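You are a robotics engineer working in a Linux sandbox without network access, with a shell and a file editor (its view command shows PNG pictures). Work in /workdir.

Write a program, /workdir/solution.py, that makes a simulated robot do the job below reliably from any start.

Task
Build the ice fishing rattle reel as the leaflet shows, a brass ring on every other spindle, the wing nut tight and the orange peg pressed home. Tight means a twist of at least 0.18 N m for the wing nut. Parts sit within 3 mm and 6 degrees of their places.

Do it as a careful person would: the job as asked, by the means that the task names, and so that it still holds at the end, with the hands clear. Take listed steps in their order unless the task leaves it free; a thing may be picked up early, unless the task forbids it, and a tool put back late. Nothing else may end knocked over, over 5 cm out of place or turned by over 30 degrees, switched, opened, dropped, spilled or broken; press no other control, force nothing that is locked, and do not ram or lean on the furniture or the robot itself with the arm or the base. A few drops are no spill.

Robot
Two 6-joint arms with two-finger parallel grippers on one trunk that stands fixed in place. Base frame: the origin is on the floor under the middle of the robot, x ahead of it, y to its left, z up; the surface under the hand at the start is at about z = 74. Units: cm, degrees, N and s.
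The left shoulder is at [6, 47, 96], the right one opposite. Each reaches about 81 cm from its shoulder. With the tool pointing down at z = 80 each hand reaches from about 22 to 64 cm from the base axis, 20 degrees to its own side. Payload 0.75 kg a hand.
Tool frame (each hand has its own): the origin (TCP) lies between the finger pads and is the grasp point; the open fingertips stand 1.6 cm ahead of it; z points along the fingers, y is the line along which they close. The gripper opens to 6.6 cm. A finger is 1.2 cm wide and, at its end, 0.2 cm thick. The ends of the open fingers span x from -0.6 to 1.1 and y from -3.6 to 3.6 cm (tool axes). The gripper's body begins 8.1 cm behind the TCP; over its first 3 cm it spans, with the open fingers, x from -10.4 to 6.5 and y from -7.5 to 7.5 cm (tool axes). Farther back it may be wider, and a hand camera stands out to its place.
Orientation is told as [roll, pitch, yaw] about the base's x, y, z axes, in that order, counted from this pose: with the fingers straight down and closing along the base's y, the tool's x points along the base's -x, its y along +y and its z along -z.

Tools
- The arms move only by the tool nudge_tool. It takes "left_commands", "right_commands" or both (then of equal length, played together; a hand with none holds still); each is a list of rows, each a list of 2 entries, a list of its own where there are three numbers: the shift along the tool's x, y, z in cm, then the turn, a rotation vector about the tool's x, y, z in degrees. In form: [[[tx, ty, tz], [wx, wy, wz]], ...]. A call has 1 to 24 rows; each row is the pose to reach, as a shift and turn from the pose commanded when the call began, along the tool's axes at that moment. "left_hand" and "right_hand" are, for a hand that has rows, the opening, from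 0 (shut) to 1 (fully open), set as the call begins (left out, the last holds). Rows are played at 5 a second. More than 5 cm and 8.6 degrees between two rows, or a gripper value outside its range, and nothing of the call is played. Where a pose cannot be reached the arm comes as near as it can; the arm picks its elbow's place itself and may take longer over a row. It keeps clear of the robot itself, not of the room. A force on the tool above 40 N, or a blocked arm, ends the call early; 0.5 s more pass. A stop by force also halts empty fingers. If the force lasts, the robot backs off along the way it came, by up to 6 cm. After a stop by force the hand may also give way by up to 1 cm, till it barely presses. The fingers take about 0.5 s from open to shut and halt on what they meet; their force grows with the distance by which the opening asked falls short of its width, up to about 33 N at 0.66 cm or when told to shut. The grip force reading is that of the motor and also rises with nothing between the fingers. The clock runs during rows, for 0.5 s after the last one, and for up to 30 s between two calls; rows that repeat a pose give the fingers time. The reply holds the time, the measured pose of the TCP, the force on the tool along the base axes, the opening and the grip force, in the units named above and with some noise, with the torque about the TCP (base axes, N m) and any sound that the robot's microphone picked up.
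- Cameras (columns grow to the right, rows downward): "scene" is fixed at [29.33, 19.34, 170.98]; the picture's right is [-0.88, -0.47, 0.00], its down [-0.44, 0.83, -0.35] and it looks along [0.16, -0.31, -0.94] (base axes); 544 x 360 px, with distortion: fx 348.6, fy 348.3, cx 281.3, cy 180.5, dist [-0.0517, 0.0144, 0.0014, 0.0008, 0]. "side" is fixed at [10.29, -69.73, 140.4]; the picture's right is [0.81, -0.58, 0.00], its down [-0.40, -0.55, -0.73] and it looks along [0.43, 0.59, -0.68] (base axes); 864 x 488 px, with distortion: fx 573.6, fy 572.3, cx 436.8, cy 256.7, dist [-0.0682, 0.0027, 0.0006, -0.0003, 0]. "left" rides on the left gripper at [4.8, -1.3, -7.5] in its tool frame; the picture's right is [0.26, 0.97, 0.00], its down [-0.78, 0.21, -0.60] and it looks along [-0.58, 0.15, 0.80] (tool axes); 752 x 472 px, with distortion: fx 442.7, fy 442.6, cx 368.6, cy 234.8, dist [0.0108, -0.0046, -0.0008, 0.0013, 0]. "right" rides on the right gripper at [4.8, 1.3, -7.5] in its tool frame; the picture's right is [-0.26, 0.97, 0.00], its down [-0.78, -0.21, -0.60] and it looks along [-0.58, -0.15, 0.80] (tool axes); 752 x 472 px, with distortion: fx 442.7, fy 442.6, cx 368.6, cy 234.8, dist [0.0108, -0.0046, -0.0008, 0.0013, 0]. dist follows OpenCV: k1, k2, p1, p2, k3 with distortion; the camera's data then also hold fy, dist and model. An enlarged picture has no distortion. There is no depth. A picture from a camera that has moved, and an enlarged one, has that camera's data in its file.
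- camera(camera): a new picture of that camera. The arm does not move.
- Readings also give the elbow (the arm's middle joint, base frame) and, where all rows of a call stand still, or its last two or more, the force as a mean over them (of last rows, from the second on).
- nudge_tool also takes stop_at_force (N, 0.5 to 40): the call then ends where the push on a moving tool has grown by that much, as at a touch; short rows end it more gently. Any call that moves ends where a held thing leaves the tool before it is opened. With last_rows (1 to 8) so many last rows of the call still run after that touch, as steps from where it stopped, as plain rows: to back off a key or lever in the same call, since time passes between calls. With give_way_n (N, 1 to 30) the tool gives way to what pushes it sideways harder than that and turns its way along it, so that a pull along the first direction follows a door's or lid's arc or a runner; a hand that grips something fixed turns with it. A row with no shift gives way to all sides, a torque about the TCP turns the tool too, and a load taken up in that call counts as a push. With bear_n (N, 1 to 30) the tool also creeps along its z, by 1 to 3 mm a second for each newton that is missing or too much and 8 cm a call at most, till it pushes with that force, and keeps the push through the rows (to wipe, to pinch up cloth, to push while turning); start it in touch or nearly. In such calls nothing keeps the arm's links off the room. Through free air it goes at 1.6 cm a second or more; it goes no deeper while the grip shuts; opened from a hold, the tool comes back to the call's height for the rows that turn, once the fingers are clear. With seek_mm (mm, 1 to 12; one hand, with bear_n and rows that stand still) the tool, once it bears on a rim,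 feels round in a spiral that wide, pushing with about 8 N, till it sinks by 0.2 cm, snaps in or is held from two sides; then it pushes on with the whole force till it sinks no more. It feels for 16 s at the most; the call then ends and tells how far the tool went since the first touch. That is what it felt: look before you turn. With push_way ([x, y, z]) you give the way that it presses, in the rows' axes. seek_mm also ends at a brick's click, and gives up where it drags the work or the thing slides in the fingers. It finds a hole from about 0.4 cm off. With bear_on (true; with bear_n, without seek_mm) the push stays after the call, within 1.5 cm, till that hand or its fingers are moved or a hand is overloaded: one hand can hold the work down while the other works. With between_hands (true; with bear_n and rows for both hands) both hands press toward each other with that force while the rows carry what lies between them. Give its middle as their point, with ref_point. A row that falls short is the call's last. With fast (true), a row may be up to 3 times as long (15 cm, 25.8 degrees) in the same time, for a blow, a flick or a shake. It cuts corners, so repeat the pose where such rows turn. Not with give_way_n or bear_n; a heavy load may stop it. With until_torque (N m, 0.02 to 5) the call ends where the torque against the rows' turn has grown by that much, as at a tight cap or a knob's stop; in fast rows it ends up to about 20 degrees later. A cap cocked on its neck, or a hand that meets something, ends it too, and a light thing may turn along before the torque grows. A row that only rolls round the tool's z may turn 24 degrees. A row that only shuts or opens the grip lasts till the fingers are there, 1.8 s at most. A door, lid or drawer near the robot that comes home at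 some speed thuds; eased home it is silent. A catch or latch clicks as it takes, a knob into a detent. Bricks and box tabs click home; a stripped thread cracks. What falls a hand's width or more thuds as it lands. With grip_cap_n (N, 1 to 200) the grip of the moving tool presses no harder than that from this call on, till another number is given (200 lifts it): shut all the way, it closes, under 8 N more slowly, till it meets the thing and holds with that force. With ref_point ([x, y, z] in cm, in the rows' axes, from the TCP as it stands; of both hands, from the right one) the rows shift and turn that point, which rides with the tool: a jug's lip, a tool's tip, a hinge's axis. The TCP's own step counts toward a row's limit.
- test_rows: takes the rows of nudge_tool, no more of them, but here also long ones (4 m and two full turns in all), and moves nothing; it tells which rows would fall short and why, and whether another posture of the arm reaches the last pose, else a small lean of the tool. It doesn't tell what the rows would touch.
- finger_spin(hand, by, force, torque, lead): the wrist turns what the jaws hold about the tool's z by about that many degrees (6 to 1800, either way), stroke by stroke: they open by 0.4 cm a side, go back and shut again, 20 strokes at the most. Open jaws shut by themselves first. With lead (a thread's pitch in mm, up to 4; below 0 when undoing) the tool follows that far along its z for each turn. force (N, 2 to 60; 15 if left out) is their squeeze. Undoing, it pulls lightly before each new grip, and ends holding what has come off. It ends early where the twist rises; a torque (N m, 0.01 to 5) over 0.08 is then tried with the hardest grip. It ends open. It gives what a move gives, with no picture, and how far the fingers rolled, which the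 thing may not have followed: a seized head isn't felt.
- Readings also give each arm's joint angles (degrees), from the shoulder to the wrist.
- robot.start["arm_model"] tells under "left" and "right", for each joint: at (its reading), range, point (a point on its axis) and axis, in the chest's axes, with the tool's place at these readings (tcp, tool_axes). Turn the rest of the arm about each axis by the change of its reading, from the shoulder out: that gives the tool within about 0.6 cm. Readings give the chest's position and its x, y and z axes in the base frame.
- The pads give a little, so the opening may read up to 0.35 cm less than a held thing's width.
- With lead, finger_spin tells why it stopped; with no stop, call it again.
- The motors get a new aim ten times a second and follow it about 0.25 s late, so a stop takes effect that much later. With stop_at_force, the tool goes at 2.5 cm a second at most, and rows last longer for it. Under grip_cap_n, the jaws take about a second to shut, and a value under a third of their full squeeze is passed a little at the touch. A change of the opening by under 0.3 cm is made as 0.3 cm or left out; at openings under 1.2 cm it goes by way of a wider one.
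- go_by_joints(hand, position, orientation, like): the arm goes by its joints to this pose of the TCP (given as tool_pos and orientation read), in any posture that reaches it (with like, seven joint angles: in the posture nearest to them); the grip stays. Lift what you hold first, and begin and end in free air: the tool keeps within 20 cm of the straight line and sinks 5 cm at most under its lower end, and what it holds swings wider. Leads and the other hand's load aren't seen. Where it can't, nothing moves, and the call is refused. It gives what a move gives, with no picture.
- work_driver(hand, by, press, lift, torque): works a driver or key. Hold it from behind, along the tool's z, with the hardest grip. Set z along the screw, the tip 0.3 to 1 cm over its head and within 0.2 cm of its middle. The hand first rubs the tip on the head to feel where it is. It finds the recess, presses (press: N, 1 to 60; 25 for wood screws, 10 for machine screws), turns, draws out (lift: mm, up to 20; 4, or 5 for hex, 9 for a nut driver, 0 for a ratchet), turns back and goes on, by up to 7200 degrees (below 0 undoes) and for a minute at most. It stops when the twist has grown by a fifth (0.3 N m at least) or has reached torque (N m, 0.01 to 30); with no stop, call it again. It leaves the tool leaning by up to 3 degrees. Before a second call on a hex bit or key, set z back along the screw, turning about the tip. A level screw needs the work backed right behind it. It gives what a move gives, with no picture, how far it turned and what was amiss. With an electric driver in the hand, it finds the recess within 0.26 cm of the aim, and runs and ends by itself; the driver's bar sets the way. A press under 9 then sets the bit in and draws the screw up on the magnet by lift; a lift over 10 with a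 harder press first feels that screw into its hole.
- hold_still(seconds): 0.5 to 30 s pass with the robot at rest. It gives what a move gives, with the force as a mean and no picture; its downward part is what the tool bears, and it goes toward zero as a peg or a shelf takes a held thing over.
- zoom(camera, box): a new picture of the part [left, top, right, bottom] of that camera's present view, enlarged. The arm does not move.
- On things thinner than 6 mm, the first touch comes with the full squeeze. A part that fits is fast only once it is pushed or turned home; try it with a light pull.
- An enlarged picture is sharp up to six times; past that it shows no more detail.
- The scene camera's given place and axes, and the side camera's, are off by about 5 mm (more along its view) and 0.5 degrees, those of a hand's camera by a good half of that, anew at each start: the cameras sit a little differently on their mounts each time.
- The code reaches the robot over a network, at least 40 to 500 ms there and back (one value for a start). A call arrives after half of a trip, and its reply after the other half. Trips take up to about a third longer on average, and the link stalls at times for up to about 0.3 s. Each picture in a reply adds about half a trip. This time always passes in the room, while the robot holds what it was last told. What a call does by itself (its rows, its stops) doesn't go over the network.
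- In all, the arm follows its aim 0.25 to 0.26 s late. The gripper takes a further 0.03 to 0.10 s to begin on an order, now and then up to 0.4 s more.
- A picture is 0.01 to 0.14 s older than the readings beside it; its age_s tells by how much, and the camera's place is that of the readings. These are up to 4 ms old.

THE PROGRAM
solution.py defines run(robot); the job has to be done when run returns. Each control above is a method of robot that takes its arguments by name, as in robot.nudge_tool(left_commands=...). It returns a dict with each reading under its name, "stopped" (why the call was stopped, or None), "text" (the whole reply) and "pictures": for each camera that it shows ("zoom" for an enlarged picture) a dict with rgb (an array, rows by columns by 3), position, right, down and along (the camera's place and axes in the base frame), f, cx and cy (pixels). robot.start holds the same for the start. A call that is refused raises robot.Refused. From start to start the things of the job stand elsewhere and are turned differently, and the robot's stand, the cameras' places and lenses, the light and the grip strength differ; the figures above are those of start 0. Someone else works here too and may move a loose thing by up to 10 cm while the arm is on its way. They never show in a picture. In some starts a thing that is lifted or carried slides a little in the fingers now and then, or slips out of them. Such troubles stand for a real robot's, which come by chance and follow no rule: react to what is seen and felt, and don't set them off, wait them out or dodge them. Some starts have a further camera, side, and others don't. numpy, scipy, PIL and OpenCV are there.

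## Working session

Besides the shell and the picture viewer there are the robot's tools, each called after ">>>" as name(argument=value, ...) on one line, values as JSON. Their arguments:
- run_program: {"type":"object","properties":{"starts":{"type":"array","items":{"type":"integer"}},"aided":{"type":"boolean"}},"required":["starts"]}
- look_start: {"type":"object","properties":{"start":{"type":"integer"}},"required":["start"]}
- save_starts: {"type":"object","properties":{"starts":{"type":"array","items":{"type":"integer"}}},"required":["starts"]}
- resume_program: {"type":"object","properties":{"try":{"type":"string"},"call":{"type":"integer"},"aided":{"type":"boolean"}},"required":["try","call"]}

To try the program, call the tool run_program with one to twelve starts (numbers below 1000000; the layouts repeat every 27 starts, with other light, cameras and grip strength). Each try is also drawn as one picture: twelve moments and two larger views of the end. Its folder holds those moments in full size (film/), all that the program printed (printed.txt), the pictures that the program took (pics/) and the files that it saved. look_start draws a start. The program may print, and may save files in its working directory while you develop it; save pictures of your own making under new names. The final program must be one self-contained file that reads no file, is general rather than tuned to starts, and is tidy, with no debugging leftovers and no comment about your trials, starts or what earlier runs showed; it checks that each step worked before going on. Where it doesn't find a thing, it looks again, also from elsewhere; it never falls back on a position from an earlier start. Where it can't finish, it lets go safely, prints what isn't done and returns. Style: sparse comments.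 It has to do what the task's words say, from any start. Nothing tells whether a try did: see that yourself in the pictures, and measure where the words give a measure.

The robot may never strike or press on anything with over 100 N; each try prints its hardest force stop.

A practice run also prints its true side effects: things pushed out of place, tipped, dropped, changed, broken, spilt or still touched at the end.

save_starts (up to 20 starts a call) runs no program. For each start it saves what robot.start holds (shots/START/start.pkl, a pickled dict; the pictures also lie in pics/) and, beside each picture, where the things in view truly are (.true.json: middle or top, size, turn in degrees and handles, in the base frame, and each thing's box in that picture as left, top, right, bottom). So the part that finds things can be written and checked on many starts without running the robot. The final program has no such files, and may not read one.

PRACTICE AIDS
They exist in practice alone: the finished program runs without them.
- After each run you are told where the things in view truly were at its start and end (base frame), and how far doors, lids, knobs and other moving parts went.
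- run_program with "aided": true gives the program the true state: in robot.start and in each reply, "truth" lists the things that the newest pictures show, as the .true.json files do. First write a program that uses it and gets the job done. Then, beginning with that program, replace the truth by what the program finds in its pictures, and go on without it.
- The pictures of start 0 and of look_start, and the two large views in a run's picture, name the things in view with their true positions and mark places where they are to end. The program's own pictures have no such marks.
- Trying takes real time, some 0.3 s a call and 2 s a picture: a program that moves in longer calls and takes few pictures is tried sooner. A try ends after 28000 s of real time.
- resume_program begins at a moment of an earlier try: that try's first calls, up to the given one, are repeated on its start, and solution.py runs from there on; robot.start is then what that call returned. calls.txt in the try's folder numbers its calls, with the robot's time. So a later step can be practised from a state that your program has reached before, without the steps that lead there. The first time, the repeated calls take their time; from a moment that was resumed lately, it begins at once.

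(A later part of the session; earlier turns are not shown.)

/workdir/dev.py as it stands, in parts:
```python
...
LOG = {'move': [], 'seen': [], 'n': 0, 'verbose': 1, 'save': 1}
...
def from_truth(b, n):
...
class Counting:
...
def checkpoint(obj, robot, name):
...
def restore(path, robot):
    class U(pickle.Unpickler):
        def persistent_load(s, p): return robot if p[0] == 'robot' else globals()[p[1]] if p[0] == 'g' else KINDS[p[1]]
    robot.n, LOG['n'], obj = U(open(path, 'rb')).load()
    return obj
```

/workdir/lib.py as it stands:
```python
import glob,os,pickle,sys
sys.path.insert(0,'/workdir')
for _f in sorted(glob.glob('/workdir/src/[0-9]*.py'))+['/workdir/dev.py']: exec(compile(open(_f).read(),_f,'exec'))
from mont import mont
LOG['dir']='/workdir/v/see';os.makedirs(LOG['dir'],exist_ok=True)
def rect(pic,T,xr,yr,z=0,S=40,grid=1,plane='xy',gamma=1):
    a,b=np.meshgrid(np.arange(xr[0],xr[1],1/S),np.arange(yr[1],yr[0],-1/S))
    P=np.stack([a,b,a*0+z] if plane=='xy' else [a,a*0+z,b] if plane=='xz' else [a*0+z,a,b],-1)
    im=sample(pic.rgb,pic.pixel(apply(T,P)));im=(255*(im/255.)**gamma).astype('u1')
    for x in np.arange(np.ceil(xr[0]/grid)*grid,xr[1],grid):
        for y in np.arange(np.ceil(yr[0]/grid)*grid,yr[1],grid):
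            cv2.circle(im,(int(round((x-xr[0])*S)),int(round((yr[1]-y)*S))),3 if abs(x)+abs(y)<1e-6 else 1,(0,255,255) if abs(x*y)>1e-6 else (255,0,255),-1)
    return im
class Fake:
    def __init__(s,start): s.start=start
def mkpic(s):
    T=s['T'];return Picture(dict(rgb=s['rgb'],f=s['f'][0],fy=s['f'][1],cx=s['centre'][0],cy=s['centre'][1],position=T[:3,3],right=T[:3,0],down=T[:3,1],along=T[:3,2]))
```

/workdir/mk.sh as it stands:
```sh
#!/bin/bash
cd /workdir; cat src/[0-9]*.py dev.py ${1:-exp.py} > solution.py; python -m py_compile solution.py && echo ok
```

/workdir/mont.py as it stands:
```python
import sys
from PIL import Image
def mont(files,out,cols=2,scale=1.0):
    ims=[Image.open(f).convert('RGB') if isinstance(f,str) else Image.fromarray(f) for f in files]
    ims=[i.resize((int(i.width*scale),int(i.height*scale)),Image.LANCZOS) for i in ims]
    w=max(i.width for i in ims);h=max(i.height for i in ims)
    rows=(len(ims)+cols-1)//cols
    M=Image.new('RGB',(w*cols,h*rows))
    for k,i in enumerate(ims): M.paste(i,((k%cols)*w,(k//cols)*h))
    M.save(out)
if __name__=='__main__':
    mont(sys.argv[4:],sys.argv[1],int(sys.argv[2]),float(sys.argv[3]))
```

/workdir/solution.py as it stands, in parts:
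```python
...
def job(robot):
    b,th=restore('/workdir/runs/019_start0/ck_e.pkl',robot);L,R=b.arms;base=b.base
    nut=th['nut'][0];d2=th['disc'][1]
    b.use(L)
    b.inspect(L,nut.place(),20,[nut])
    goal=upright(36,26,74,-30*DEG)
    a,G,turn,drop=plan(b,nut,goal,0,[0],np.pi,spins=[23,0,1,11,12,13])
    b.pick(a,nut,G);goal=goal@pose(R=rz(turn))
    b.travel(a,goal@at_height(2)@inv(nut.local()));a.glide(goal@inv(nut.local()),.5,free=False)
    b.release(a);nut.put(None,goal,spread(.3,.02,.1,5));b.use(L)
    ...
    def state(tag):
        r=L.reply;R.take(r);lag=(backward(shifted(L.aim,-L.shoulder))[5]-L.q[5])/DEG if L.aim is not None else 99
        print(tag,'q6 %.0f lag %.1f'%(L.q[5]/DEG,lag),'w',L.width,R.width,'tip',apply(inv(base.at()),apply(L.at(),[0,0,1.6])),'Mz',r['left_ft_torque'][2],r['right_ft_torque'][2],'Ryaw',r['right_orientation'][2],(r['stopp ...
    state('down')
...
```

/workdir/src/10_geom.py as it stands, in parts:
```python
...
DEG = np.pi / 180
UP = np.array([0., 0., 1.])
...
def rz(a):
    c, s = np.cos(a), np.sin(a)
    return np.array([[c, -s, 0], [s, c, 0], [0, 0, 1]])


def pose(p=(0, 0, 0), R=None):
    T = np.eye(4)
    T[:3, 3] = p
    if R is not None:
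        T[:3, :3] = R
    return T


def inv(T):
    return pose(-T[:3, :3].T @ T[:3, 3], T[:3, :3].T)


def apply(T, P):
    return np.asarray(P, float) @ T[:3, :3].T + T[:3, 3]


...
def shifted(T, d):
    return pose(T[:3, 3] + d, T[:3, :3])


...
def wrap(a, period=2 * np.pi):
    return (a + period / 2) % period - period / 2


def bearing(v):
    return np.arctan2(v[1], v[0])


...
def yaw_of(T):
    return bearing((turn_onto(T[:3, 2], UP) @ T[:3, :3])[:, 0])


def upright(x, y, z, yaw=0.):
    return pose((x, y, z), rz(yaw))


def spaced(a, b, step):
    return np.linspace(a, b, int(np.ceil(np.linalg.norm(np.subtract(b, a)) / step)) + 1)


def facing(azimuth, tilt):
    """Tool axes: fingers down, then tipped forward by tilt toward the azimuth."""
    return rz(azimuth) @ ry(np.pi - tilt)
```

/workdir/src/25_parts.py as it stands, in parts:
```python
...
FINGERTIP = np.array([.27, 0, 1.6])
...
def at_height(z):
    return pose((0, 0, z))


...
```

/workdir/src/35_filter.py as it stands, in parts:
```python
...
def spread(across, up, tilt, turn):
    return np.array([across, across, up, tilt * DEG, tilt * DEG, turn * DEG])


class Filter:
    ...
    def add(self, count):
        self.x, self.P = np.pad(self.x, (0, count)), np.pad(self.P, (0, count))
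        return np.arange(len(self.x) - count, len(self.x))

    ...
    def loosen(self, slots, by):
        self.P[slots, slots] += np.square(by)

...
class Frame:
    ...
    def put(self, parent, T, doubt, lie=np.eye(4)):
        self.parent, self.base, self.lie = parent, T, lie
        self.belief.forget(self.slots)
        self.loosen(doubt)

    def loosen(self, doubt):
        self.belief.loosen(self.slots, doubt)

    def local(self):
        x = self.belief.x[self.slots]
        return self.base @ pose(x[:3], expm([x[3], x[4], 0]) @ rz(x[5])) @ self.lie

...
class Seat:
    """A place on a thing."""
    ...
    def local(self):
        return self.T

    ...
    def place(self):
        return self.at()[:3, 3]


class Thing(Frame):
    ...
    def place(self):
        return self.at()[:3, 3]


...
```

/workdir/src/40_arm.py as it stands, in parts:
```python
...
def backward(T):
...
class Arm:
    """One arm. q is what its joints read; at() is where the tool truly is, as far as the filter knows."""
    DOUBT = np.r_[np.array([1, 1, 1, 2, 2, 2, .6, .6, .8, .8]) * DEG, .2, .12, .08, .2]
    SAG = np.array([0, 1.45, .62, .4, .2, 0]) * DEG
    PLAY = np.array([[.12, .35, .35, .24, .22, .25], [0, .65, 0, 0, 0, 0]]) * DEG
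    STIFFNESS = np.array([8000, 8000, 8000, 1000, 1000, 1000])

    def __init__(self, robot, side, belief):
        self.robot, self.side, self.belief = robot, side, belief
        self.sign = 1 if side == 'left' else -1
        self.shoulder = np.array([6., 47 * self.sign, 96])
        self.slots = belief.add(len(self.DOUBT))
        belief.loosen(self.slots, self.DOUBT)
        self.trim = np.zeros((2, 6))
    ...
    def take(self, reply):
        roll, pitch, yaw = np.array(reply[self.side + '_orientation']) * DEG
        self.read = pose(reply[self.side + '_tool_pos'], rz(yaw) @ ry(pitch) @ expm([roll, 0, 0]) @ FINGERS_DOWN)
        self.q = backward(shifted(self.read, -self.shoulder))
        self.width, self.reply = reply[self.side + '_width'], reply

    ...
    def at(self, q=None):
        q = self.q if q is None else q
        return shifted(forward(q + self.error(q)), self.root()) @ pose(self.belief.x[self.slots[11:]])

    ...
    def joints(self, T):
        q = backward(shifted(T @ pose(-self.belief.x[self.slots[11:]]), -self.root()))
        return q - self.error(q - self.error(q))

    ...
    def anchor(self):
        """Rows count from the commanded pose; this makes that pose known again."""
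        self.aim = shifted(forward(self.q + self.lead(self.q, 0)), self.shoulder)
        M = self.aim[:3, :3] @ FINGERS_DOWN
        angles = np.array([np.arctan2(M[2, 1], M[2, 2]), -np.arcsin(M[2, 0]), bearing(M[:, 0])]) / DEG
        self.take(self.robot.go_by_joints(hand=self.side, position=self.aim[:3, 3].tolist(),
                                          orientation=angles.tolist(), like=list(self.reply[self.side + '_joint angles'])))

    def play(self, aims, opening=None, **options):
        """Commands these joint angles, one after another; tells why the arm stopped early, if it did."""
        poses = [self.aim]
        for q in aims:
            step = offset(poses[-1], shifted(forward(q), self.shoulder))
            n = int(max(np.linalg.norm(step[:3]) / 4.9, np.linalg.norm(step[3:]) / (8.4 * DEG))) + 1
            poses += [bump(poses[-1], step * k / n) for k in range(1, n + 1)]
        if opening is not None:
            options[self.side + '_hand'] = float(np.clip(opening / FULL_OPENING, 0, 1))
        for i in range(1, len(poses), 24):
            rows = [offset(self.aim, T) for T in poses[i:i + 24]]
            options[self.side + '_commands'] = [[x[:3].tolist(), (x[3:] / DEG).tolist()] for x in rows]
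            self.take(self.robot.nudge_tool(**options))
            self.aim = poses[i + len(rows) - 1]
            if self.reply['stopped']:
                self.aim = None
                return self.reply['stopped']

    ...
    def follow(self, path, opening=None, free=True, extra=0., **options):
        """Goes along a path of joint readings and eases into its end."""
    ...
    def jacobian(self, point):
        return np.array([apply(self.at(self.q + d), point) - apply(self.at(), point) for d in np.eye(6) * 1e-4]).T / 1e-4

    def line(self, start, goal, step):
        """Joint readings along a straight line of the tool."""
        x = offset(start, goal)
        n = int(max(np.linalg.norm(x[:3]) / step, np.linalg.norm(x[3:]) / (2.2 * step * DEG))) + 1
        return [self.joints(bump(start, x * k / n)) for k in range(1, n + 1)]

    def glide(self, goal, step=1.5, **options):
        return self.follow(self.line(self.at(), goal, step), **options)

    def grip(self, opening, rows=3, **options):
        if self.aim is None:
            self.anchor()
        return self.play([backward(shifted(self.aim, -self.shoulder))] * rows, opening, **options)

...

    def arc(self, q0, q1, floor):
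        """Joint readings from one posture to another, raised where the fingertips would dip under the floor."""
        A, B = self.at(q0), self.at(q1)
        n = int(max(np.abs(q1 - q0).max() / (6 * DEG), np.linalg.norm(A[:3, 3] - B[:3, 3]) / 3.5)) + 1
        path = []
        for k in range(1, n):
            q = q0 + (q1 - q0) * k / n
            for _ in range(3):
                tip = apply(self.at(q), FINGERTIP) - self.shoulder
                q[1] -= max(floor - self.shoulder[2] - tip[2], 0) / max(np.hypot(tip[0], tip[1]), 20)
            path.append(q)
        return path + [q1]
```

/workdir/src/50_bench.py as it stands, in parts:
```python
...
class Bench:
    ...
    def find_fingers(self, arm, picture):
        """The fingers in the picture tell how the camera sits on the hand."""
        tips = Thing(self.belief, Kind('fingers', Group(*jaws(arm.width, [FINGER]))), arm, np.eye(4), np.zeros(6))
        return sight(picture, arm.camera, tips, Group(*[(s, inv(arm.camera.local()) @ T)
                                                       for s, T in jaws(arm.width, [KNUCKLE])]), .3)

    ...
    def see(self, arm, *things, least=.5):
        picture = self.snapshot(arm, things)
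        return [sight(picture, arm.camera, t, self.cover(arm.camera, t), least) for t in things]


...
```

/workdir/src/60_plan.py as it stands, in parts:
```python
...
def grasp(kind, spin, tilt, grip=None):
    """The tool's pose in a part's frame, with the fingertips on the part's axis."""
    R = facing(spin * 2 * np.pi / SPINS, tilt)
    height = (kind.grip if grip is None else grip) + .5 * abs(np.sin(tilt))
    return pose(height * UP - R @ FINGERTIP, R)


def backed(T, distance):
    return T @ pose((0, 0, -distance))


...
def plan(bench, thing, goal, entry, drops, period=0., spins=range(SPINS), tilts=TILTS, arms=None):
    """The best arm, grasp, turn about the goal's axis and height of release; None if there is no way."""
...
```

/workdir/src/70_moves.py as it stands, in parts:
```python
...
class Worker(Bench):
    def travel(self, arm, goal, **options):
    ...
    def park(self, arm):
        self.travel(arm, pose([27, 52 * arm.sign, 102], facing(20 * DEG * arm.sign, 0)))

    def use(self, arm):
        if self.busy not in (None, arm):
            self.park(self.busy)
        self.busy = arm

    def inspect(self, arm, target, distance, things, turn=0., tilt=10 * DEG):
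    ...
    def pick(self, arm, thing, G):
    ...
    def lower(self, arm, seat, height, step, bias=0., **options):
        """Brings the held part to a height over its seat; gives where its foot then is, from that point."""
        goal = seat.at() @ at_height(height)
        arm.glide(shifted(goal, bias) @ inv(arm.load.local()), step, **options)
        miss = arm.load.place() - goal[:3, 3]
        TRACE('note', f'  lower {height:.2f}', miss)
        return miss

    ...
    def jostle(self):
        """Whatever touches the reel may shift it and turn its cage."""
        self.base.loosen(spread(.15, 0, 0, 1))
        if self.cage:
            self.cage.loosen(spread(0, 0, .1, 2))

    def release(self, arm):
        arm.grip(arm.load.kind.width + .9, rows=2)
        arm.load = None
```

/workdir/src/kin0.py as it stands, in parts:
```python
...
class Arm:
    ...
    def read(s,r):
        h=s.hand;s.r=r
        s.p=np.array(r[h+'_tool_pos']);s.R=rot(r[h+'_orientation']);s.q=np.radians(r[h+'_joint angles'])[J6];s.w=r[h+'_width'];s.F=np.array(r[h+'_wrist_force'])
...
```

```bash
cd /workdir && python - <<'E'
import re
s=open('src/40_arm.py').read()
s=s.replace("""            n = int(max(np.linalg.norm(step[:3]) / 4.9, np.linalg.norm(step[3:]) / (8.4 * DEG))) + 1
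""","""            most = (23.5 if np.abs(step[:5]).max() < 1e-4 else 8.4) * DEG
            n = int(max(np.linalg.norm(step[:3]) / 4.9, np.linalg.norm(step[3:]) / most)) + 1
""")
a=s.index("    def grip(self"); b=s.index("    def arc(self")
s=s[:a]+'''    def aimed(self):
        if self.aim is None:
            self.anchor()
        return backward(shifted(self.aim, -self.shoulder))

    def grip(self, opening, rows=3, **options):
        return self.play([self.aimed()] * rows, opening, **options)

    def roll(self, angle, step, opening=None, wait=0, **options):
        """Turns the last joint alone, after some rows of rest for the fingers."""
        q = self.aimed()
        return self.play([q + a * np.eye(6)[5] for a in [0] * wait + list(spaced(0, angle, step)[1:])], opening, **options)

    def springs(self, force):
        """How far the joints' commands must go on for the fingertips to push with this force."""
        return self.jacobian(FINGERTIP).T @ force / self.STIFFNESS

'''+s[b:]
open('src/40_arm.py','w').write(s)
E
cat > exp.py <<'E'
def run(robot):
    try: job(Counting(robot))
    except Trouble as e: print('TROUBLE',e)
    finally: pickle.dump(LOG,open('log.pkl','wb'))
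def job(robot):
    b,th=restore('/workdir/runs/019_start0/ck_e.pkl',robot);L,R=b.arms;base=b.base;arm=R
    nut=th['nut'][0];d2=th['disc'][1]
    b.use(R)
    b.inspect(R,nut.place(),20,[nut])
    goal=upright(44,-36,74,20*DEG)
    a,G,turn,drop=plan(b,nut,goal,0,[0],np.pi,spins=[23,0,1,11,12,13])
    b.pick(a,nut,G);goal=goal@pose(R=rz(turn))
    b.travel(a,goal@at_height(2)@inv(nut.local()));a.glide(goal@inv(nut.local()),.5,free=False)
    b.release(a);nut.put(None,goal,spread(.3,.02,.1,5));b.use(R)
    G=min((grasp(nut.kind,k,0,.08) for k in (0,12)),key=lambda G:abs(R.joints(nut.at()@G)[5]))
    b.pick(R,nut,G)
    seat=Seat(base,at_height(12.1))
    q6=R.joints(seat.at()@G)[5]
    seat=Seat(base,pose(12.1*UP,rz(q6+130*DEG)))
    b.travel(R,seat.at()@at_height(3.4)@inv(nut.local()))
    print('q',R.q/DEG)
    nut.loosen(spread(.1,.1,2,2));b.see(R,nut,base,d2)
    print('in hand',nut.local()[:3,3],nut.local()[:3,2])
    checkpoint((b,th,seat),robot,'f')
    b.lower(R,seat,1.4,.5)
    b.lower(R,seat,.6,.3,free=False)
    def state(tag):
        r=R.reply;lag=(backward(shifted(R.aim,-R.shoulder))[5]-R.q[5])/DEG if R.aim is not None else 99
        print(tag,'q6 %.1f lag %.1f'%(R.q[5]/DEG,lag),'w',R.width,'tip',apply(inv(base.at()),apply(R.at(),FINGERTIP)),'tilt',R.at()[:2,2]/DEG,'F',r['right_wrist_force'],'Mz',r['right_ft_torque'][2],(r['stopped'] or '')[:60],[l for l in r['text'].split('\n') if 'sound' in l or 'heard' in l])
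    state('down')
    dq=R.springs(-5*UP);q=R.aimed();print('dq',dq/DEG)
    R.play([q+dq/2,q+dq]);state('press')
    N=seat.at()@at_height(.85);N[:3,3]=nut.place()
    for k in range(2):
        path=[R.joints(N@pose(R=rz(-a))@inv(nut.local())) for a in spaced(k*110*DEG,(k+1)*110*DEG,8*DEG)[1:]]
        R.follow(path,free=False,extra=R.springs(-6*UP));state('start')
    R.glide(R.at(),free=False);state('relax')
    nut.put(base,inv(base.at())@nut.at(),spread(.1,.2,2,15));R.load=None
    def look():
        b.jostle();base.loosen(spread(.2,0,0,4));nut.loosen(spread(.02,.15,1,15));b.see(R,base,nut)
        print('  nut',nut.local()[:3,3],'wings',round(wrap(yaw_of(nut.at())-bearing(R.at()[:3,0]),np.pi)/DEG),'base',base.place(),round(yaw_of(base.at())/DEG,1))
    R.roll(-180*DEG,23*DEG,opening=5.2,wait=3)
    for k in range(18):
        if k%3==0:
            look()
            z=nut.local()[2,3]
        else: z-=.06
        T=R.at();p=apply(base.at(),z*UP)
        if k%3==0: R.glide(pose(p+1.75*UP,facing(bearing(-T[:3,0]),0)),.3)
        q=R.aimed();dq=R.springs(-12*UP)
        R.play([q]*4+[q+dq/2,q+dq],0);state(f'{k} press')
        stop=R.roll(180*DEG,12*DEG,until_torque=.12);state(f'{k} turn')
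        if stop: break
        R.play([R.aimed()-dq/2,R.aimed()-dq])
        R.roll(-180*DEG,23*DEG,opening=5.2,wait=3)
    checkpoint((b,th,seat),robot,'g')
    look()
E
./mk.sh
```

```text
ok
```

>>> resume_program(try="019_start0", call=254)

```text
start 0: the program ran to its end; ended at 591 s after 33 calls; force stops 1, the hardest at 45 N; side effects: rr collar is still touched; picture: runs/023_start0/film.png
truly, at the start (base frame, cm): reel arm middle [47.4, -9.6, 80.5], turned -82.0 degrees; nylon spacer middle [42.9, 7.4, 74.6], turned 10.0 degrees; reel disc middle [46.1, 21.3, 75.2], turned -91.0 degrees; reel disc middle [61.9, 16.7, 75.2], turned 3.0 degrees; hub sleeve middle [33.1, 9.2, 75.6], turned -179.0 degrees; cage spindle middle [55.8, -26.4, 78.5], turned -95.0 degrees; cage spindle middle [60.2, -26.8, 78.5], turned -95.0 degrees; cage spindle middle [55.5, -30.4, 78.5], turned -95.0 degrees; cage spindle middle [59.8, -30.8, 78.5], turned -95.0 degrees; cage spindle middle [55.1, -34.4, 78.5], turned -95.0 degrees; cage spindle middle [59.5, -34.8, 78.5], turned -95.0 degrees; rattle ring middle [59.5, -18.3, 74.6], turned 106.0 degrees; rattle ring middle [65.8, -13.3, 74.6], turned -169.0 degrees; rattle ring middle [64.9, -23.7, 74.6], turned 8.0 degrees; drag washer middle [36.2, -14.8, 76.2], turned -91.0 degrees; steel collar middle [36.2, -19.3, 76.2], turned -91.0 degrees
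truly, at the end (base frame, cm): reel arm middle [46.7, -12.7, 80.5], turned -89.0 degrees; reel disc middle [46.6, -6.9, 78.4], turned -44.0 degrees; reel disc middle [46.6, -6.9, 84.0], turned 16.0 degrees; cage spindle middle [49.7, -9.9, 80.5], turned -31.0 degrees; cage spindle middle [50.8, -5.7, 80.5], turned -88.0 degrees; cage spindle middle [43.5, -3.8, 80.5], turned -90.0 degrees; cage spindle middle [42.3, -8.0, 80.5], turned -56.0 degrees; cage spindle middle [45.5, -11.1, 80.5], turned -76.0 degrees; rattle ring middle [49.8, -9.8, 78.8], turned -164.0 degrees; rattle ring middle [42.5, -8.1, 78.8], turned -13.0 degrees; drag washer middle [46.6, -6.9, 85.4], turned -119.0 degrees; steel collar middle [46.6, -6.9, 85.8], turned -134.0 degrees; wing nut middle [47.5, -17.1, 77.0], turned -115.0 degrees; line guide peg middle [33.9, -40.5, 74.8], turned 137.0 degrees; parts board middle [36.2, -19.8, 75.4], turned -91.0 degrees; spindle stand middle [57.7, -30.4, 75.1], turned -94.0 degrees
PLAN wing nut [35.83 -6.52 74.  ] right tilt -20 k 11 j 23 drop 0 costs 1.75 0.00
  [57] seen wing nut share 0.69 odd 4.7 [-0.11 -0.02 -0.01] [-0.    0.02  0.12]
  gripped wing nut 1.54 [-0.04  0.06 -0.06]
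  gripped wing nut 1.65 [-0.14 -0.07  0.03]
q [  45.83   50.16   38.76   -0.41   89.7  -129.88]
in hand [0.16 0.01 1.55] [ 0.    0.01 -1.  ]
CK f 275
  lower 1.40 [0.11 0.15 0.68]
  lower 0.60 [0.15 0.13 0.39]
down q6 -130.1 lag 0.3 w 1.65 tip [-0.13  0.25 13.04] tilt [ 0.27 -0.02] F [0.6, 1.1, 10.0] Mz 0.01  []
dq [0.   2.05 1.08 0.11 0.07 0.  ]
press q6 -129.9 lag 0.1 w 1.71 tip [-0.11  0.11 12.07] tilt [-0.07 -0.5 ] F [2.3, 2.5, 16.0] Mz 0.01  []
start q6 -20.5 lag 0.3 w 1.34 tip [-0.19  0.06 12.  ] tilt [-0.21  0.24] F [4.0, 3.9, 24.0] Mz 0.08  []
start q6 89.2 lag 0.4 w 1.34 tip [ 0.35  0.38 12.05] tilt [0.33 0.11] F [5.2, 2.5, 15.1] Mz 0.05  []
relax q6 89.3 lag -0.1 w 1.34 tip [ 0.42  0.33 12.14] tilt [ 0.19 -0.04] F [-3.3, -3.1, -1.4] Mz 0.0  []
  [60] seen reel arm share 0.59 odd 8.2 [ 0.34  0.63 -0.  ] [-0.01  0.   -0.  ]
  [60] miss wing nut share 0.00 odd 0.0
  nut [ 0.48  0.41 12.19] wings -8 base [46.73 -7.1  74.  ] -97.8
0 press q6 -90.4 lag -0.0 w 0.0 tip [ 0.44  0.52 11.97] tilt [-0.45 -0.4 ] F [-2.0, -3.1, 33.2] Mz -0.01  []
0 turn q6 -71.1 lag 99.0 w 0.0 tip [ 0.54  0.81 12.04] tilt [ 0.01 -0.17] F [1.3, 0.5, 5.7] Mz 0.03 stopped in row 4 (right hand): the force on the tool passed  []
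CK g 286
  [61] miss reel arm share 0.00 odd 0.0
  [61] seen wing nut share 0.53 odd 3.5 [ 0.43 -0.03 -0.13] [ -0.01   2.02 -12.75]
  nut [ 0.49  0.35 12.06] wings 53 base [46.38 -7.08 74.  ] -100.1
```

```bash
cd /workdir && ls runs/023_start0 runs/023_start0/film && python mont.py v/m.png 2 0.9 runs/023_start0/see058.jpg runs/023_start0/see059.jpg runs/023_start0/see060.jpg runs/023_start0/see061.jpg; tail -14 runs/023_start0/calls.txt
```

```text
runs/023_start0:
calls.txt
ck_f.pkl
ck_g.pkl
film
film.png
log.pkl
pics
printed.txt
see056.jpg
see057.jpg
see058.jpg
see059.jpg
see060.jpg
see061.jpg
solution.py

runs/023_start0/film:
00_515s.png
01_515s.png
02_543s.png
03_543s.png
04_543s.png
05_543s.png
06_573s.png
07_573s.png
08_573s.png
09_573s.png
10_591s.png
11_591s.png
274 568.1 s nudge_tool
275 568.3 s zoom
276 571.0 s nudge_tool
277 572.8 s nudge_tool
278 573.9 s nudge_tool
279 577.9 s nudge_tool
280 581.9 s nudge_tool
281 582.9 s nudge_tool
282 585.9 s nudge_tool
283 586.1 s zoom
284 588.0 s nudge_tool
285 590.0 s nudge_tool
286 591.2 s nudge_tool
287 591.3 s zoom
```

View /workdir/v/m.png

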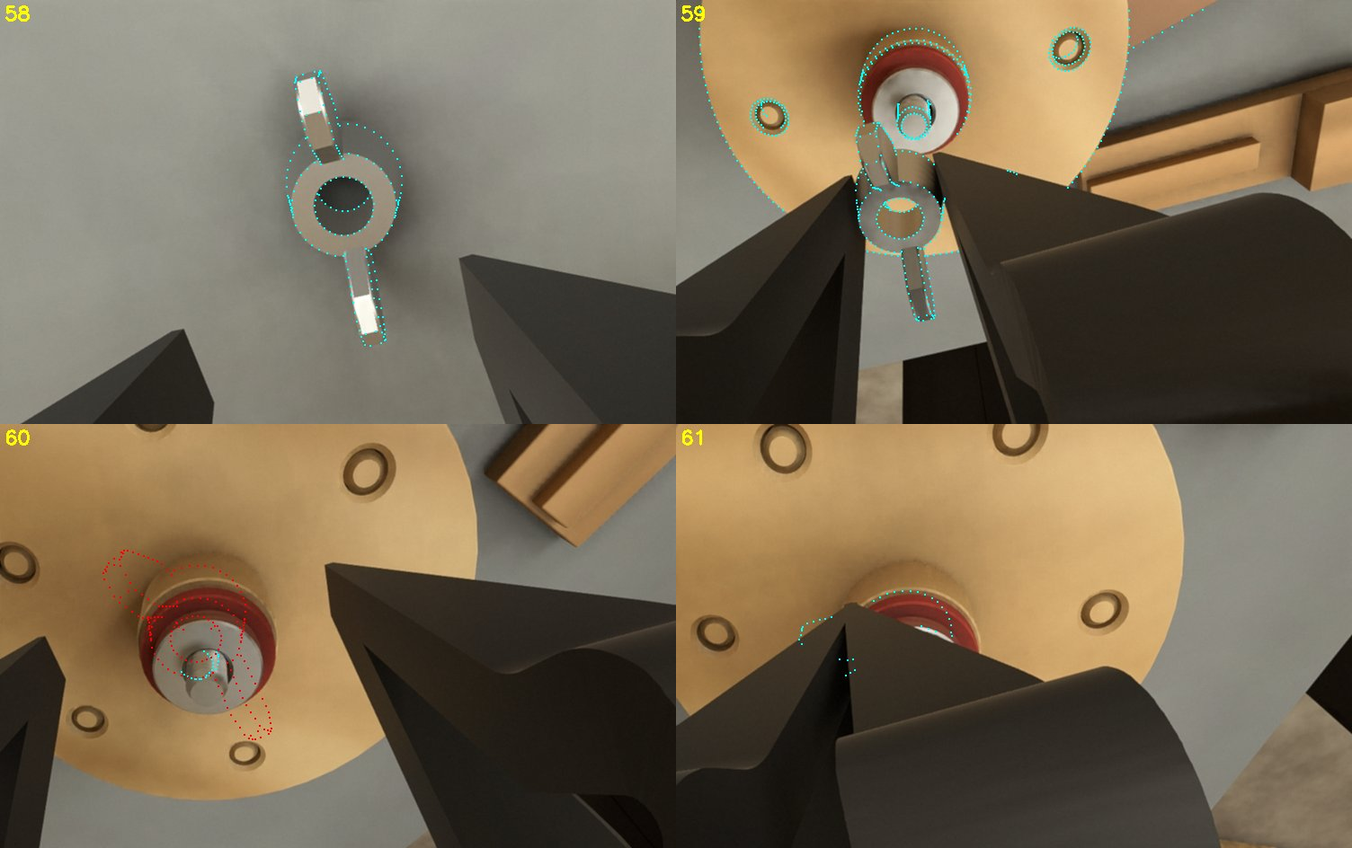

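```bash
cd /workdir && cat showmoves.py; python showmoves.py runs/023_start0 2>&1 | tail -22
```

```text
from lib import *
L=pickle.load(open(sys.argv[1]+'/log.pkl','rb'))
a,b=int(sys.argv[2]),int(sys.argv[3])
for i,m in list(enumerate(L['move']))[a:b]:
    f=lambda v:' '.join(f'{x:6.2f}' for x in v/DEG)
    print(i,m['side'][0],f"{m['t']:.0f} n{m['n']:2d} | want",f(m['goal']-m['q0']),'| lead',f(m['aim']-m['goal']),'| short',f(m['goal']-m['q']))
Traceback (most recent call last):
  File "/workdir/showmoves.py", line 3, in <module>
    a,b=int(sys.argv[2]),int(sys.argv[3])
            ~~~~~~~~^^^
IndexError: list index out of range
```

```bash
cd /workdir && python showmoves.py runs/023_start0 0 100 2>&1 | tail -22;  python showmoves.py runs/021_start0 0 100 2>&1 | tail -8
```

```text
0 r 524 n19 | want  66.41  50.37 -22.10   0.24 -38.08  -6.90 | lead   0.10  -0.44   0.20   0.26  -0.39  -0.27 | short  -0.17   0.13  -0.33  -0.32   0.27   0.37
1 r 532 n26 | want  10.54  12.54 -11.86 -25.33   5.78 -91.80 | lead   0.07  -0.48   0.16  -0.26  -0.31   0.11 | short  -0.10   0.02   0.01   0.33  -0.07  -0.19
2 r 534 n 7 | want  -2.16   6.01  -0.58  -1.70  -5.76   0.85 | lead  -0.22  -0.50  -0.69  -0.20  -0.32   0.07 | short   0.04   0.14  -0.20   0.21   0.12  -0.07
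3 r 537 n 4 | want   0.00  -1.97   0.05   0.84   1.72  -1.20 | lead  -0.08  -2.04  -0.27   0.13   0.17  -0.21 | short   0.11  -0.28   0.16  -0.28  -0.25   0.27
4 r 550 n33 | want -47.45  -0.66   0.03  29.11  24.44 100.37 | lead  -0.22  -0.46   0.23   0.24  -0.25  -0.21 | short   0.10   0.28  -0.41   0.15   0.43  -0.00
5 r 551 n 5 | want   0.10   2.73  -0.45   0.20  -1.97  -0.15 | lead   0.06  -0.41  -0.65   0.27  -0.17  -0.21 | short  -0.00   0.08   0.04   0.07   0.09  -0.20
6 r 555 n 7 | want   1.82 -17.89  19.29  -3.37 -21.02 -11.53 | lead   0.06  -1.74   0.13  -0.09  -0.24  -0.21 | short   0.14  -0.16   0.14   0.18  -0.03   0.07
7 r 557 n 7 | want   0.18   6.62   0.77   0.08  -7.44   0.90 | lead   0.09  -0.36   0.20   0.10  -0.25   0.08 | short   0.06  -0.01  -0.09   0.14  -0.16  -0.03
8 r 561 n 4 | want  -0.00  -2.27  -0.05   0.01   2.32  -0.01 | lead  -0.05  -1.79  -0.23   0.10   0.20  -0.06 | short  -0.00  -0.24   0.03   0.15  -0.39  -0.10
9 r 568 n29 | want  29.31  20.76 -69.25   0.20  47.42 -128.74 | lead   0.09  -0.55  -0.81   0.26   0.20  -0.20 | short  -0.30  -0.45   0.96  -0.12  -0.71  -0.09
10 r 571 n 5 | want  -0.40  -0.13   4.39  -0.20  -4.11  -0.19 | lead  -0.21  -2.33   0.06  -0.07  -0.27  -0.22 | short   0.04   0.12   1.07  -0.16  -0.68   0.22
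11 r 573 n 5 | want   0.04   0.29   2.29  -0.16  -2.06   0.23 | lead   0.04  -0.62   0.15  -0.10  -0.36   0.09 | short   0.02  -0.14   1.01  -0.03  -0.51   0.19
12 r 578 n16 | want  -0.42   1.21  -2.30   0.57   0.97 109.68 | lead  -0.20   1.82   0.60   0.38   0.09   0.09 | short  -0.04  -0.30   0.44  -0.05   0.16   0.21
13 r 582 n16 | want  -0.30  -2.14   3.94  -0.14  -2.01 109.96 | lead   0.04   0.14   1.42  -0.11  -0.49   0.09 | short   0.58   0.22  -0.46   0.33   0.32   0.29
14 r 583 n 1 | want   0.00  -0.00   0.00   0.00   0.00   0.00 | lead  -0.08  -1.47  -0.27   0.06  -0.14  -0.04 | short   0.01   0.06   0.07   0.01  -0.33  -0.09
15 r 588 n 2 | want   0.12   0.58  -1.27   0.06   1.37   0.11 | lead   0.04  -0.63  -0.69   0.06   0.08  -0.04 | short   0.24   0.31  -0.55  -0.04   0.54   0.24
5 r 551 n 5 | want   0.17   2.48   0.04   0.09  -2.62  -0.25 | lead   0.07  -0.42  -0.21   0.07  -0.23  -0.23 | short   0.15   0.12   0.07  -0.05   0.03   0.08
6 r 555 n 7 | want   1.91 -17.93  19.24  -3.36 -20.83 -11.25 | lead   0.07  -1.74   0.17  -0.13  -0.29  -0.23 | short   0.17  -0.25   0.19   0.19  -0.20  -0.02
7 r 557 n 7 | want   0.14   6.71   0.66   0.09  -7.58   1.23 | lead   0.10  -0.38   0.25   0.07  -0.33   0.10 | short   0.01   0.01  -0.21   0.16   0.04  -0.13
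8 r 560 n 4 | want   0.00  -2.28  -0.06   0.01   2.34  -0.01 | lead  -0.04  -1.81  -0.20   0.07   0.17  -0.07 | short  -0.00  -0.18   0.00   0.14  -0.32   0.00
9 r 568 n31 | want  29.18  21.74 -71.01   0.31  48.44 -139.09 | lead   0.10  -0.57  -0.79   0.24   0.17  -0.23 | short  -0.10  -0.19   0.43  -0.12  -0.35  -0.10
10 r 571 n 5 | want  -0.13  -0.01   4.01  -0.44  -3.85  -0.32 | lead  -0.18  -0.61   0.11  -0.10  -0.35  -0.25 | short   0.06   0.20  -0.23   0.02   0.42   0.20
11 r 572 n 4 | want   0.06   0.37   1.25   0.02  -1.24   0.21 | lead   0.09  -0.57   0.07   0.06  -0.28   0.11 | short   0.01   0.03   0.89   0.17  -0.54   0.04
12 r 589 n 4 | want  -0.57  -1.08   0.41   0.36  -0.15  -0.59 | lead  -0.17  -2.33   0.06   0.22  -0.28  -0.22 | short   0.09  -0.17   0.03  -0.05   0.11  -0.02
```

```bash
cd /workdir && sed -i 's/STIFFNESS = np.array(\[8000, 8000, 8000, 1000, 1000, 1000\])/STIFFNESS = np.array([16000, 16000, 16000, 2000, 2000, 2000])/' src/40_arm.py && cat > exp.py <<'E'
def run(robot):
    try: job(Counting(robot))
    except Trouble as e: print('TROUBLE',e)
    finally: pickle.dump(LOG,open('log.pkl','wb'))
def job(robot):
    b,th=restore('/workdir/runs/019_start0/ck_e.pkl',robot);L,R=b.arms;base=b.base;arm=R
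    nut=th['nut'][0];d2=th['disc'][1]
    b.use(R)
    b.inspect(R,nut.place(),20,[nut])
    goal=upright(44,-36,74,20*DEG)
    a,G,turn,drop=plan(b,nut,goal,0,[0],np.pi,spins=[23,0,1,11,12,13])
    b.pick(a,nut,G);goal=goal@pose(R=rz(turn))
    b.travel(a,goal@at_height(2)@inv(nut.local()));a.glide(goal@inv(nut.local()),.5,free=False)
    b.release(a);nut.put(None,goal,spread(.3,.02,.1,5));b.use(R)
    G=min((grasp(nut.kind,k,0,.08) for k in (0,12)),key=lambda G:abs(R.joints(nut.at()@G)[5]))
    b.pick(R,nut,G)
    seat=Seat(base,at_height(12.1))
    q6=R.joints(seat.at()@G)[5]
    seat=Seat(base,pose(12.1*UP,rz(q6-150*DEG)))
    b.travel(R,seat.at()@at_height(3.2)@inv(nut.local()))
    R.anchor()
    print('q',R.q/DEG)
    nut.loosen(spread(.1,.1,2,2));b.see(R,nut,base,d2)
    print('in hand',nut.local()[:3,3],nut.local()[:3,2])
    checkpoint((b,th,seat),robot,'f')
    def state(tag):
        r=R.reply;lag=(backward(shifted(R.aim,-R.shoulder))[5]-R.q[5])/DEG if R.aim is not None else 99
        print(tag,'q6 %.1f lag %.1f'%(R.q[5]/DEG,lag),'w',R.width,'ax',apply(inv(base.at()),apply(R.at(),[0,0,1.6])),'nut',apply(inv(base.at()),nut.place()),'F',r['right_wrist_force'],'Mz',r['right_ft_torque'][2],(r['stopped'] or '')[:60],[l for l in r['text'].split('\n') if 'sound' in l or 'heard' in l])
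    bias=R.at()[:3,0]*np.clip(nut.local()[0,3],-.1,.1)
    m=b.lower(R,seat,1.5,.5,bias)
    b.lower(R,seat,.6-.5*m[2],.3,bias-.5*(m-bias)*[1,1,0],free=False)
    state('down')
    def look(held=False):
        b.jostle();base.loosen(spread(.2,0,0,4));nut.loosen(spread(.02,.15,1,15) if not held else spread(.05,.1,5,10));b.see(R,base,d2,nut)
        N=inv(base.at())@nut.at()
        print('  nut',N[:3,3],N[:2,2]/DEG,'wings',round(wrap(yaw_of(nut.at())-bearing(R.at()[:3,0]),np.pi)/DEG),'base',base.place(),round(yaw_of(base.at())/DEG,1))
        return N
    for k in range(3):
        R.roll(-100*DEG,12*DEG);state('back')
    N=look(True)
    if np.linalg.norm(N[:2,3])>.13: return
    dq=R.springs(-7*UP)
    R.play([R.aimed()+dq/2,R.aimed()+dq]);state('press')
    for k in range(3):
        R.roll(100*DEG,12*DEG);state('fwd')
    R.play([R.aimed()-dq/2,R.aimed()-dq]);state('relax')
    N=look(True)
    if np.linalg.norm(N[:2,3])>.13: return
    nut.put(base,upright(0,0,N[2,3],yaw_of(N)),spread(.02,.1,1,10));R.load=None
    R.roll(-180*DEG,23*DEG,opening=5.2,wait=3)
    for k in range(18):
        if k%3==0:
            look()
            z=nut.local()[2,3]
            T=R.at();p=apply(base.at(),z*UP)
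            R.glide(pose(p+1.75*UP,facing(bearing(-T[:3,0]),0)),.3)
        q=R.aimed();dq=R.springs(-9*UP)
        R.play([q]*4+[q+dq/2,q+dq],0);state(f'{k} press')
        stop=R.roll(180*DEG,12*DEG,until_torque=.12);state(f'{k} turn')
        if stop or R.width<1.3: break
        R.play([R.aimed()-dq/2,R.aimed()-dq])
        R.roll(-180*DEG,23*DEG,opening=5.2,wait=3)
    checkpoint((b,th,seat),robot,'g')
    look()
E
./mk.sh
```

```text
ok
```

>>> resume_program(try="019_start0", call=254)

```text
start 0: the program ran to its end; ended at 609 s after 37 calls; force stops 0; side effects: rr arm is still touched; picture: runs/024_start0/film.png
truly, at the start (base frame, cm): reel arm middle [47.4, -9.6, 80.5], turned -82.0 degrees; nylon spacer middle [42.9, 7.4, 74.6], turned 10.0 degrees; reel disc middle [46.1, 21.3, 75.2], turned -91.0 degrees; reel disc middle [61.9, 16.7, 75.2], turned 3.0 degrees; hub sleeve middle [33.1, 9.2, 75.6], turned -179.0 degrees; cage spindle middle [55.8, -26.4, 78.5], turned -95.0 degrees; cage spindle middle [60.2, -26.8, 78.5], turned -95.0 degrees; cage spindle middle [55.5, -30.4, 78.5], turned -95.0 degrees; cage spindle middle [59.8, -30.8, 78.5], turned -95.0 degrees; cage spindle middle [55.1, -34.4, 78.5], turned -95.0 degrees; cage spindle middle [59.5, -34.8, 78.5], turned -95.0 degrees; rattle ring middle [59.5, -18.3, 74.6], turned 106.0 degrees; rattle ring middle [65.8, -13.3, 74.6], turned -169.0 degrees; rattle ring middle [64.9, -23.7, 74.6], turned 8.0 degrees; drag washer middle [36.2, -14.8, 76.2], turned -91.0 degrees; steel collar middle [36.2, -19.3, 76.2], turned -91.0 degrees
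truly, at the end (base frame, cm): reel arm middle [46.6, -12.6, 80.5], turned -89.0 degrees; reel disc middle [46.6, -6.8, 78.4], turned -36.0 degrees; reel disc middle [46.6, -6.8, 84.0], turned 25.0 degrees; cage spindle middle [50.2, -9.4, 80.5], turned -22.0 degrees; cage spindle middle [50.6, -5.0, 80.5], turned -80.0 degrees; cage spindle middle [43.0, -4.2, 80.5], turned -81.0 degrees; cage spindle middle [42.6, -8.6, 80.5], turned -47.0 degrees; cage spindle middle [46.1, -11.2, 80.5], turned -67.0 degrees; rattle ring middle [50.2, -9.2, 78.8], turned -155.0 degrees; rattle ring middle [42.7, -8.7, 78.8], turned -5.0 degrees; drag washer middle [46.6, -6.8, 85.4], turned -105.0 degrees; steel collar middle [46.5, -6.8, 85.8], turned -119.0 degrees; wing nut middle [44.2, -36.2, 75.0], turned -162.0 degrees; line guide peg middle [33.9, -40.5, 74.8], turned 137.0 degrees; parts board middle [36.2, -19.8, 75.4], turned -91.0 degrees; spindle stand middle [57.7, -30.4, 75.1], turned -94.0 degrees
PLAN wing nut [35.83 -6.52 74.  ] right tilt -20 k 11 j 23 drop 0 costs 1.75 0.00
  gripped wing nut 1.51 [-0.1   0.03 -0.15]
  gripped wing nut 1.62 [-0.09 -0.05  0.01]
   STOPPED stopped in row 5 (right hand): the held thing left the tool; the commanded pose is now the measured one
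q [ 16.32  16.25 105.11  -0.79  57.42  -1.05]
  [59] miss wing nut share 0.00 odd 0.0
  [59] miss disc share 0.00 odd 0.0
in hand [0.18 0.   1.67] [-0. -0. -1.]
CK f 275
  lower 1.50 [-0.02 -0.11  0.18]
  lower 0.51 [-0.01 -0.09  0.3 ]
down q6 149.6 lag 0.3 w 0.0 ax [ 0.26 -0.05 12.98] nut [ 0.09 -0.01 12.91] F [0.5, -0.1, 10.6] Mz 0.02  []
back q6 50.3 lag -0.3 w 0.0 ax [ 0.11 -0.16 13.  ] nut [ 0.09 -0.33 12.93] F [-0.5, -1.1, 5.2] Mz 0.02  []
back q6 -49.7 lag -0.3 w 0.0 ax [ 0.23 -0.25 12.99] nut [ 0.41 -0.23 12.92] F [-1.6, -2.9, 4.5] Mz 0.01  []
back q6 -149.6 lag -0.4 w 0.0 ax [ 0.2  -0.14 12.98] nut [ 0.16  0.03 12.92] F [-0.4, 0.5, 7.5] Mz -0.04  []
  [60] miss wing nut share 0.00 odd 0.0
  nut [-0.  -0.1 12.9] [-0.05 -0.52] wings 0 base [46.15 -6.67 74.  ] -89.3
press q6 -150.0 lag 0.0 w 0.0 ax [ 0.22 -0.15 12.98] nut [ 0.18  0.02 12.91] F [-0.9, -1.4, 17.2] Mz -0.01  []
fwd q6 -50.5 lag 0.5 w 0.0 ax [ 0.25 -0.27 12.98] nut [ 0.43 -0.25 12.91] F [-2.3, -2.6, 17.3] Mz 0.01  []
fwd q6 49.7 lag 0.3 w 0.0 ax [ 0.08 -0.27 12.98] nut [ 0.07 -0.44 12.91] F [-0.4, 0.1, 17.7] Mz -0.03  []
fwd q6 149.8 lag 0.2 w 0.0 ax [ 0.08 -0.1  12.97] nut [-0.09 -0.06 12.9 ] F [1.3, 0.2, 18.5] Mz 0.03  []
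relax q6 150.0 lag -0.0 w 0.0 ax [ 0.09 -0.1  12.99] nut [-0.08 -0.06 12.92] F [1.2, 1.6, 10.7] Mz 0.02  []
  [61] miss reel arm share 0.00 odd 0.0
  [61] miss wing nut share 0.00 odd 0.0
  nut [-0.14 -0.18 12.9 ] [ 0.23 -0.5 ] wings 0 base [46.13 -6.66 74.  ] -89.3
```

```bash
cd /workdir && cp exp.py exp_nut.py && cat > exp.py <<'E'
def run(robot):
    try: job(Counting(robot))
    except Trouble as e: print('TROUBLE',e)
    finally: pickle.dump(LOG,open('log.pkl','wb'))
def job(robot):
    b=Worker(robot);L,R=b.arms;b.cage=None
    for a in b.arms: b.find_fingers(a,a.first)
    th=from_truth(b,0)
    nut=b.add('wing nut',None,upright(36,-6.8,74,6*DEG),spread(.4,.02,.1,5))
    base=b.base=th['reel arm'][0]
    b.park(L);b.use(R)
    for turn,tilt in((.8,0),(-.8,25)): b.inspect(R,apply(base.at(),[4,0,4]),28,[base],turn,tilt*DEG)
    b.inspect(R,nut.place(),20,[nut])
    goal=upright(44,-36,74,20*DEG)
    a,G,turn,drop=plan(b,nut,goal,0,[0],np.pi,spins=[23,0,1,11,12,13],arms=[R])
    b.pick(a,nut,G);goal=goal@pose(R=rz(turn))
    b.travel(a,goal@at_height(2)@inv(nut.local()));a.glide(goal@inv(nut.local()),.5,free=False)
    b.release(a);nut.put(None,goal,spread(.3,.02,.1,5))
    for trial in range(12):
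        v=trial%3
        ks=(0,12) if v<2 else (2,14)
        G=min((grasp(nut.kind,k,0,.08) for k in ks),key=lambda G:abs(R.joints(nut.at()@G)[5]))
        b.travel(R,backed(nut.at()@G,5),opening=3.6)
        if not b.see(R,nut)[0]: print('lost');return
        T=nut.at()@G
        R.follow(R.line(R.at(),backed(T,2),1.5)+R.line(backed(T,2),T,.5),free=False)
        held=inv(R.at())@nut.at();w=[]
        R.grip(0,rows=7,grip_cap_n=14 if v==1 else 200);w+=[R.width]
        T=R.at()
        for h,step in ((.5,.3),(1.6,.5),(4,2.5)):
            s=R.glide(shifted(T,h*UP),step,free=False);w+=[R.width]
            if s: break
            R.take(robot.hold_still(seconds=2));w+=[R.width]
        was=nut.at()
        print(trial,'v',v,held[:3,3],w,R.reply['right_gripper_force'])
        if not s:
            held[1,3]=0;nut.put(R,held,spread(.15,.2,4,10));b.see(R,nut);print('     in hand',nut.local()[:3,3],nut.local()[:3,2]/DEG)
            R.glide(shifted(R.at(),(74-nut.place()[2])*UP),.5,free=False);was=upright(*nut.place()[:2],74,yaw_of(nut.at()))
        R.grip(3.6,grip_cap_n=200);nut.put(None,was,spread(.3,.02,.1,8))
E
./mk.sh
```

```text
ok
```

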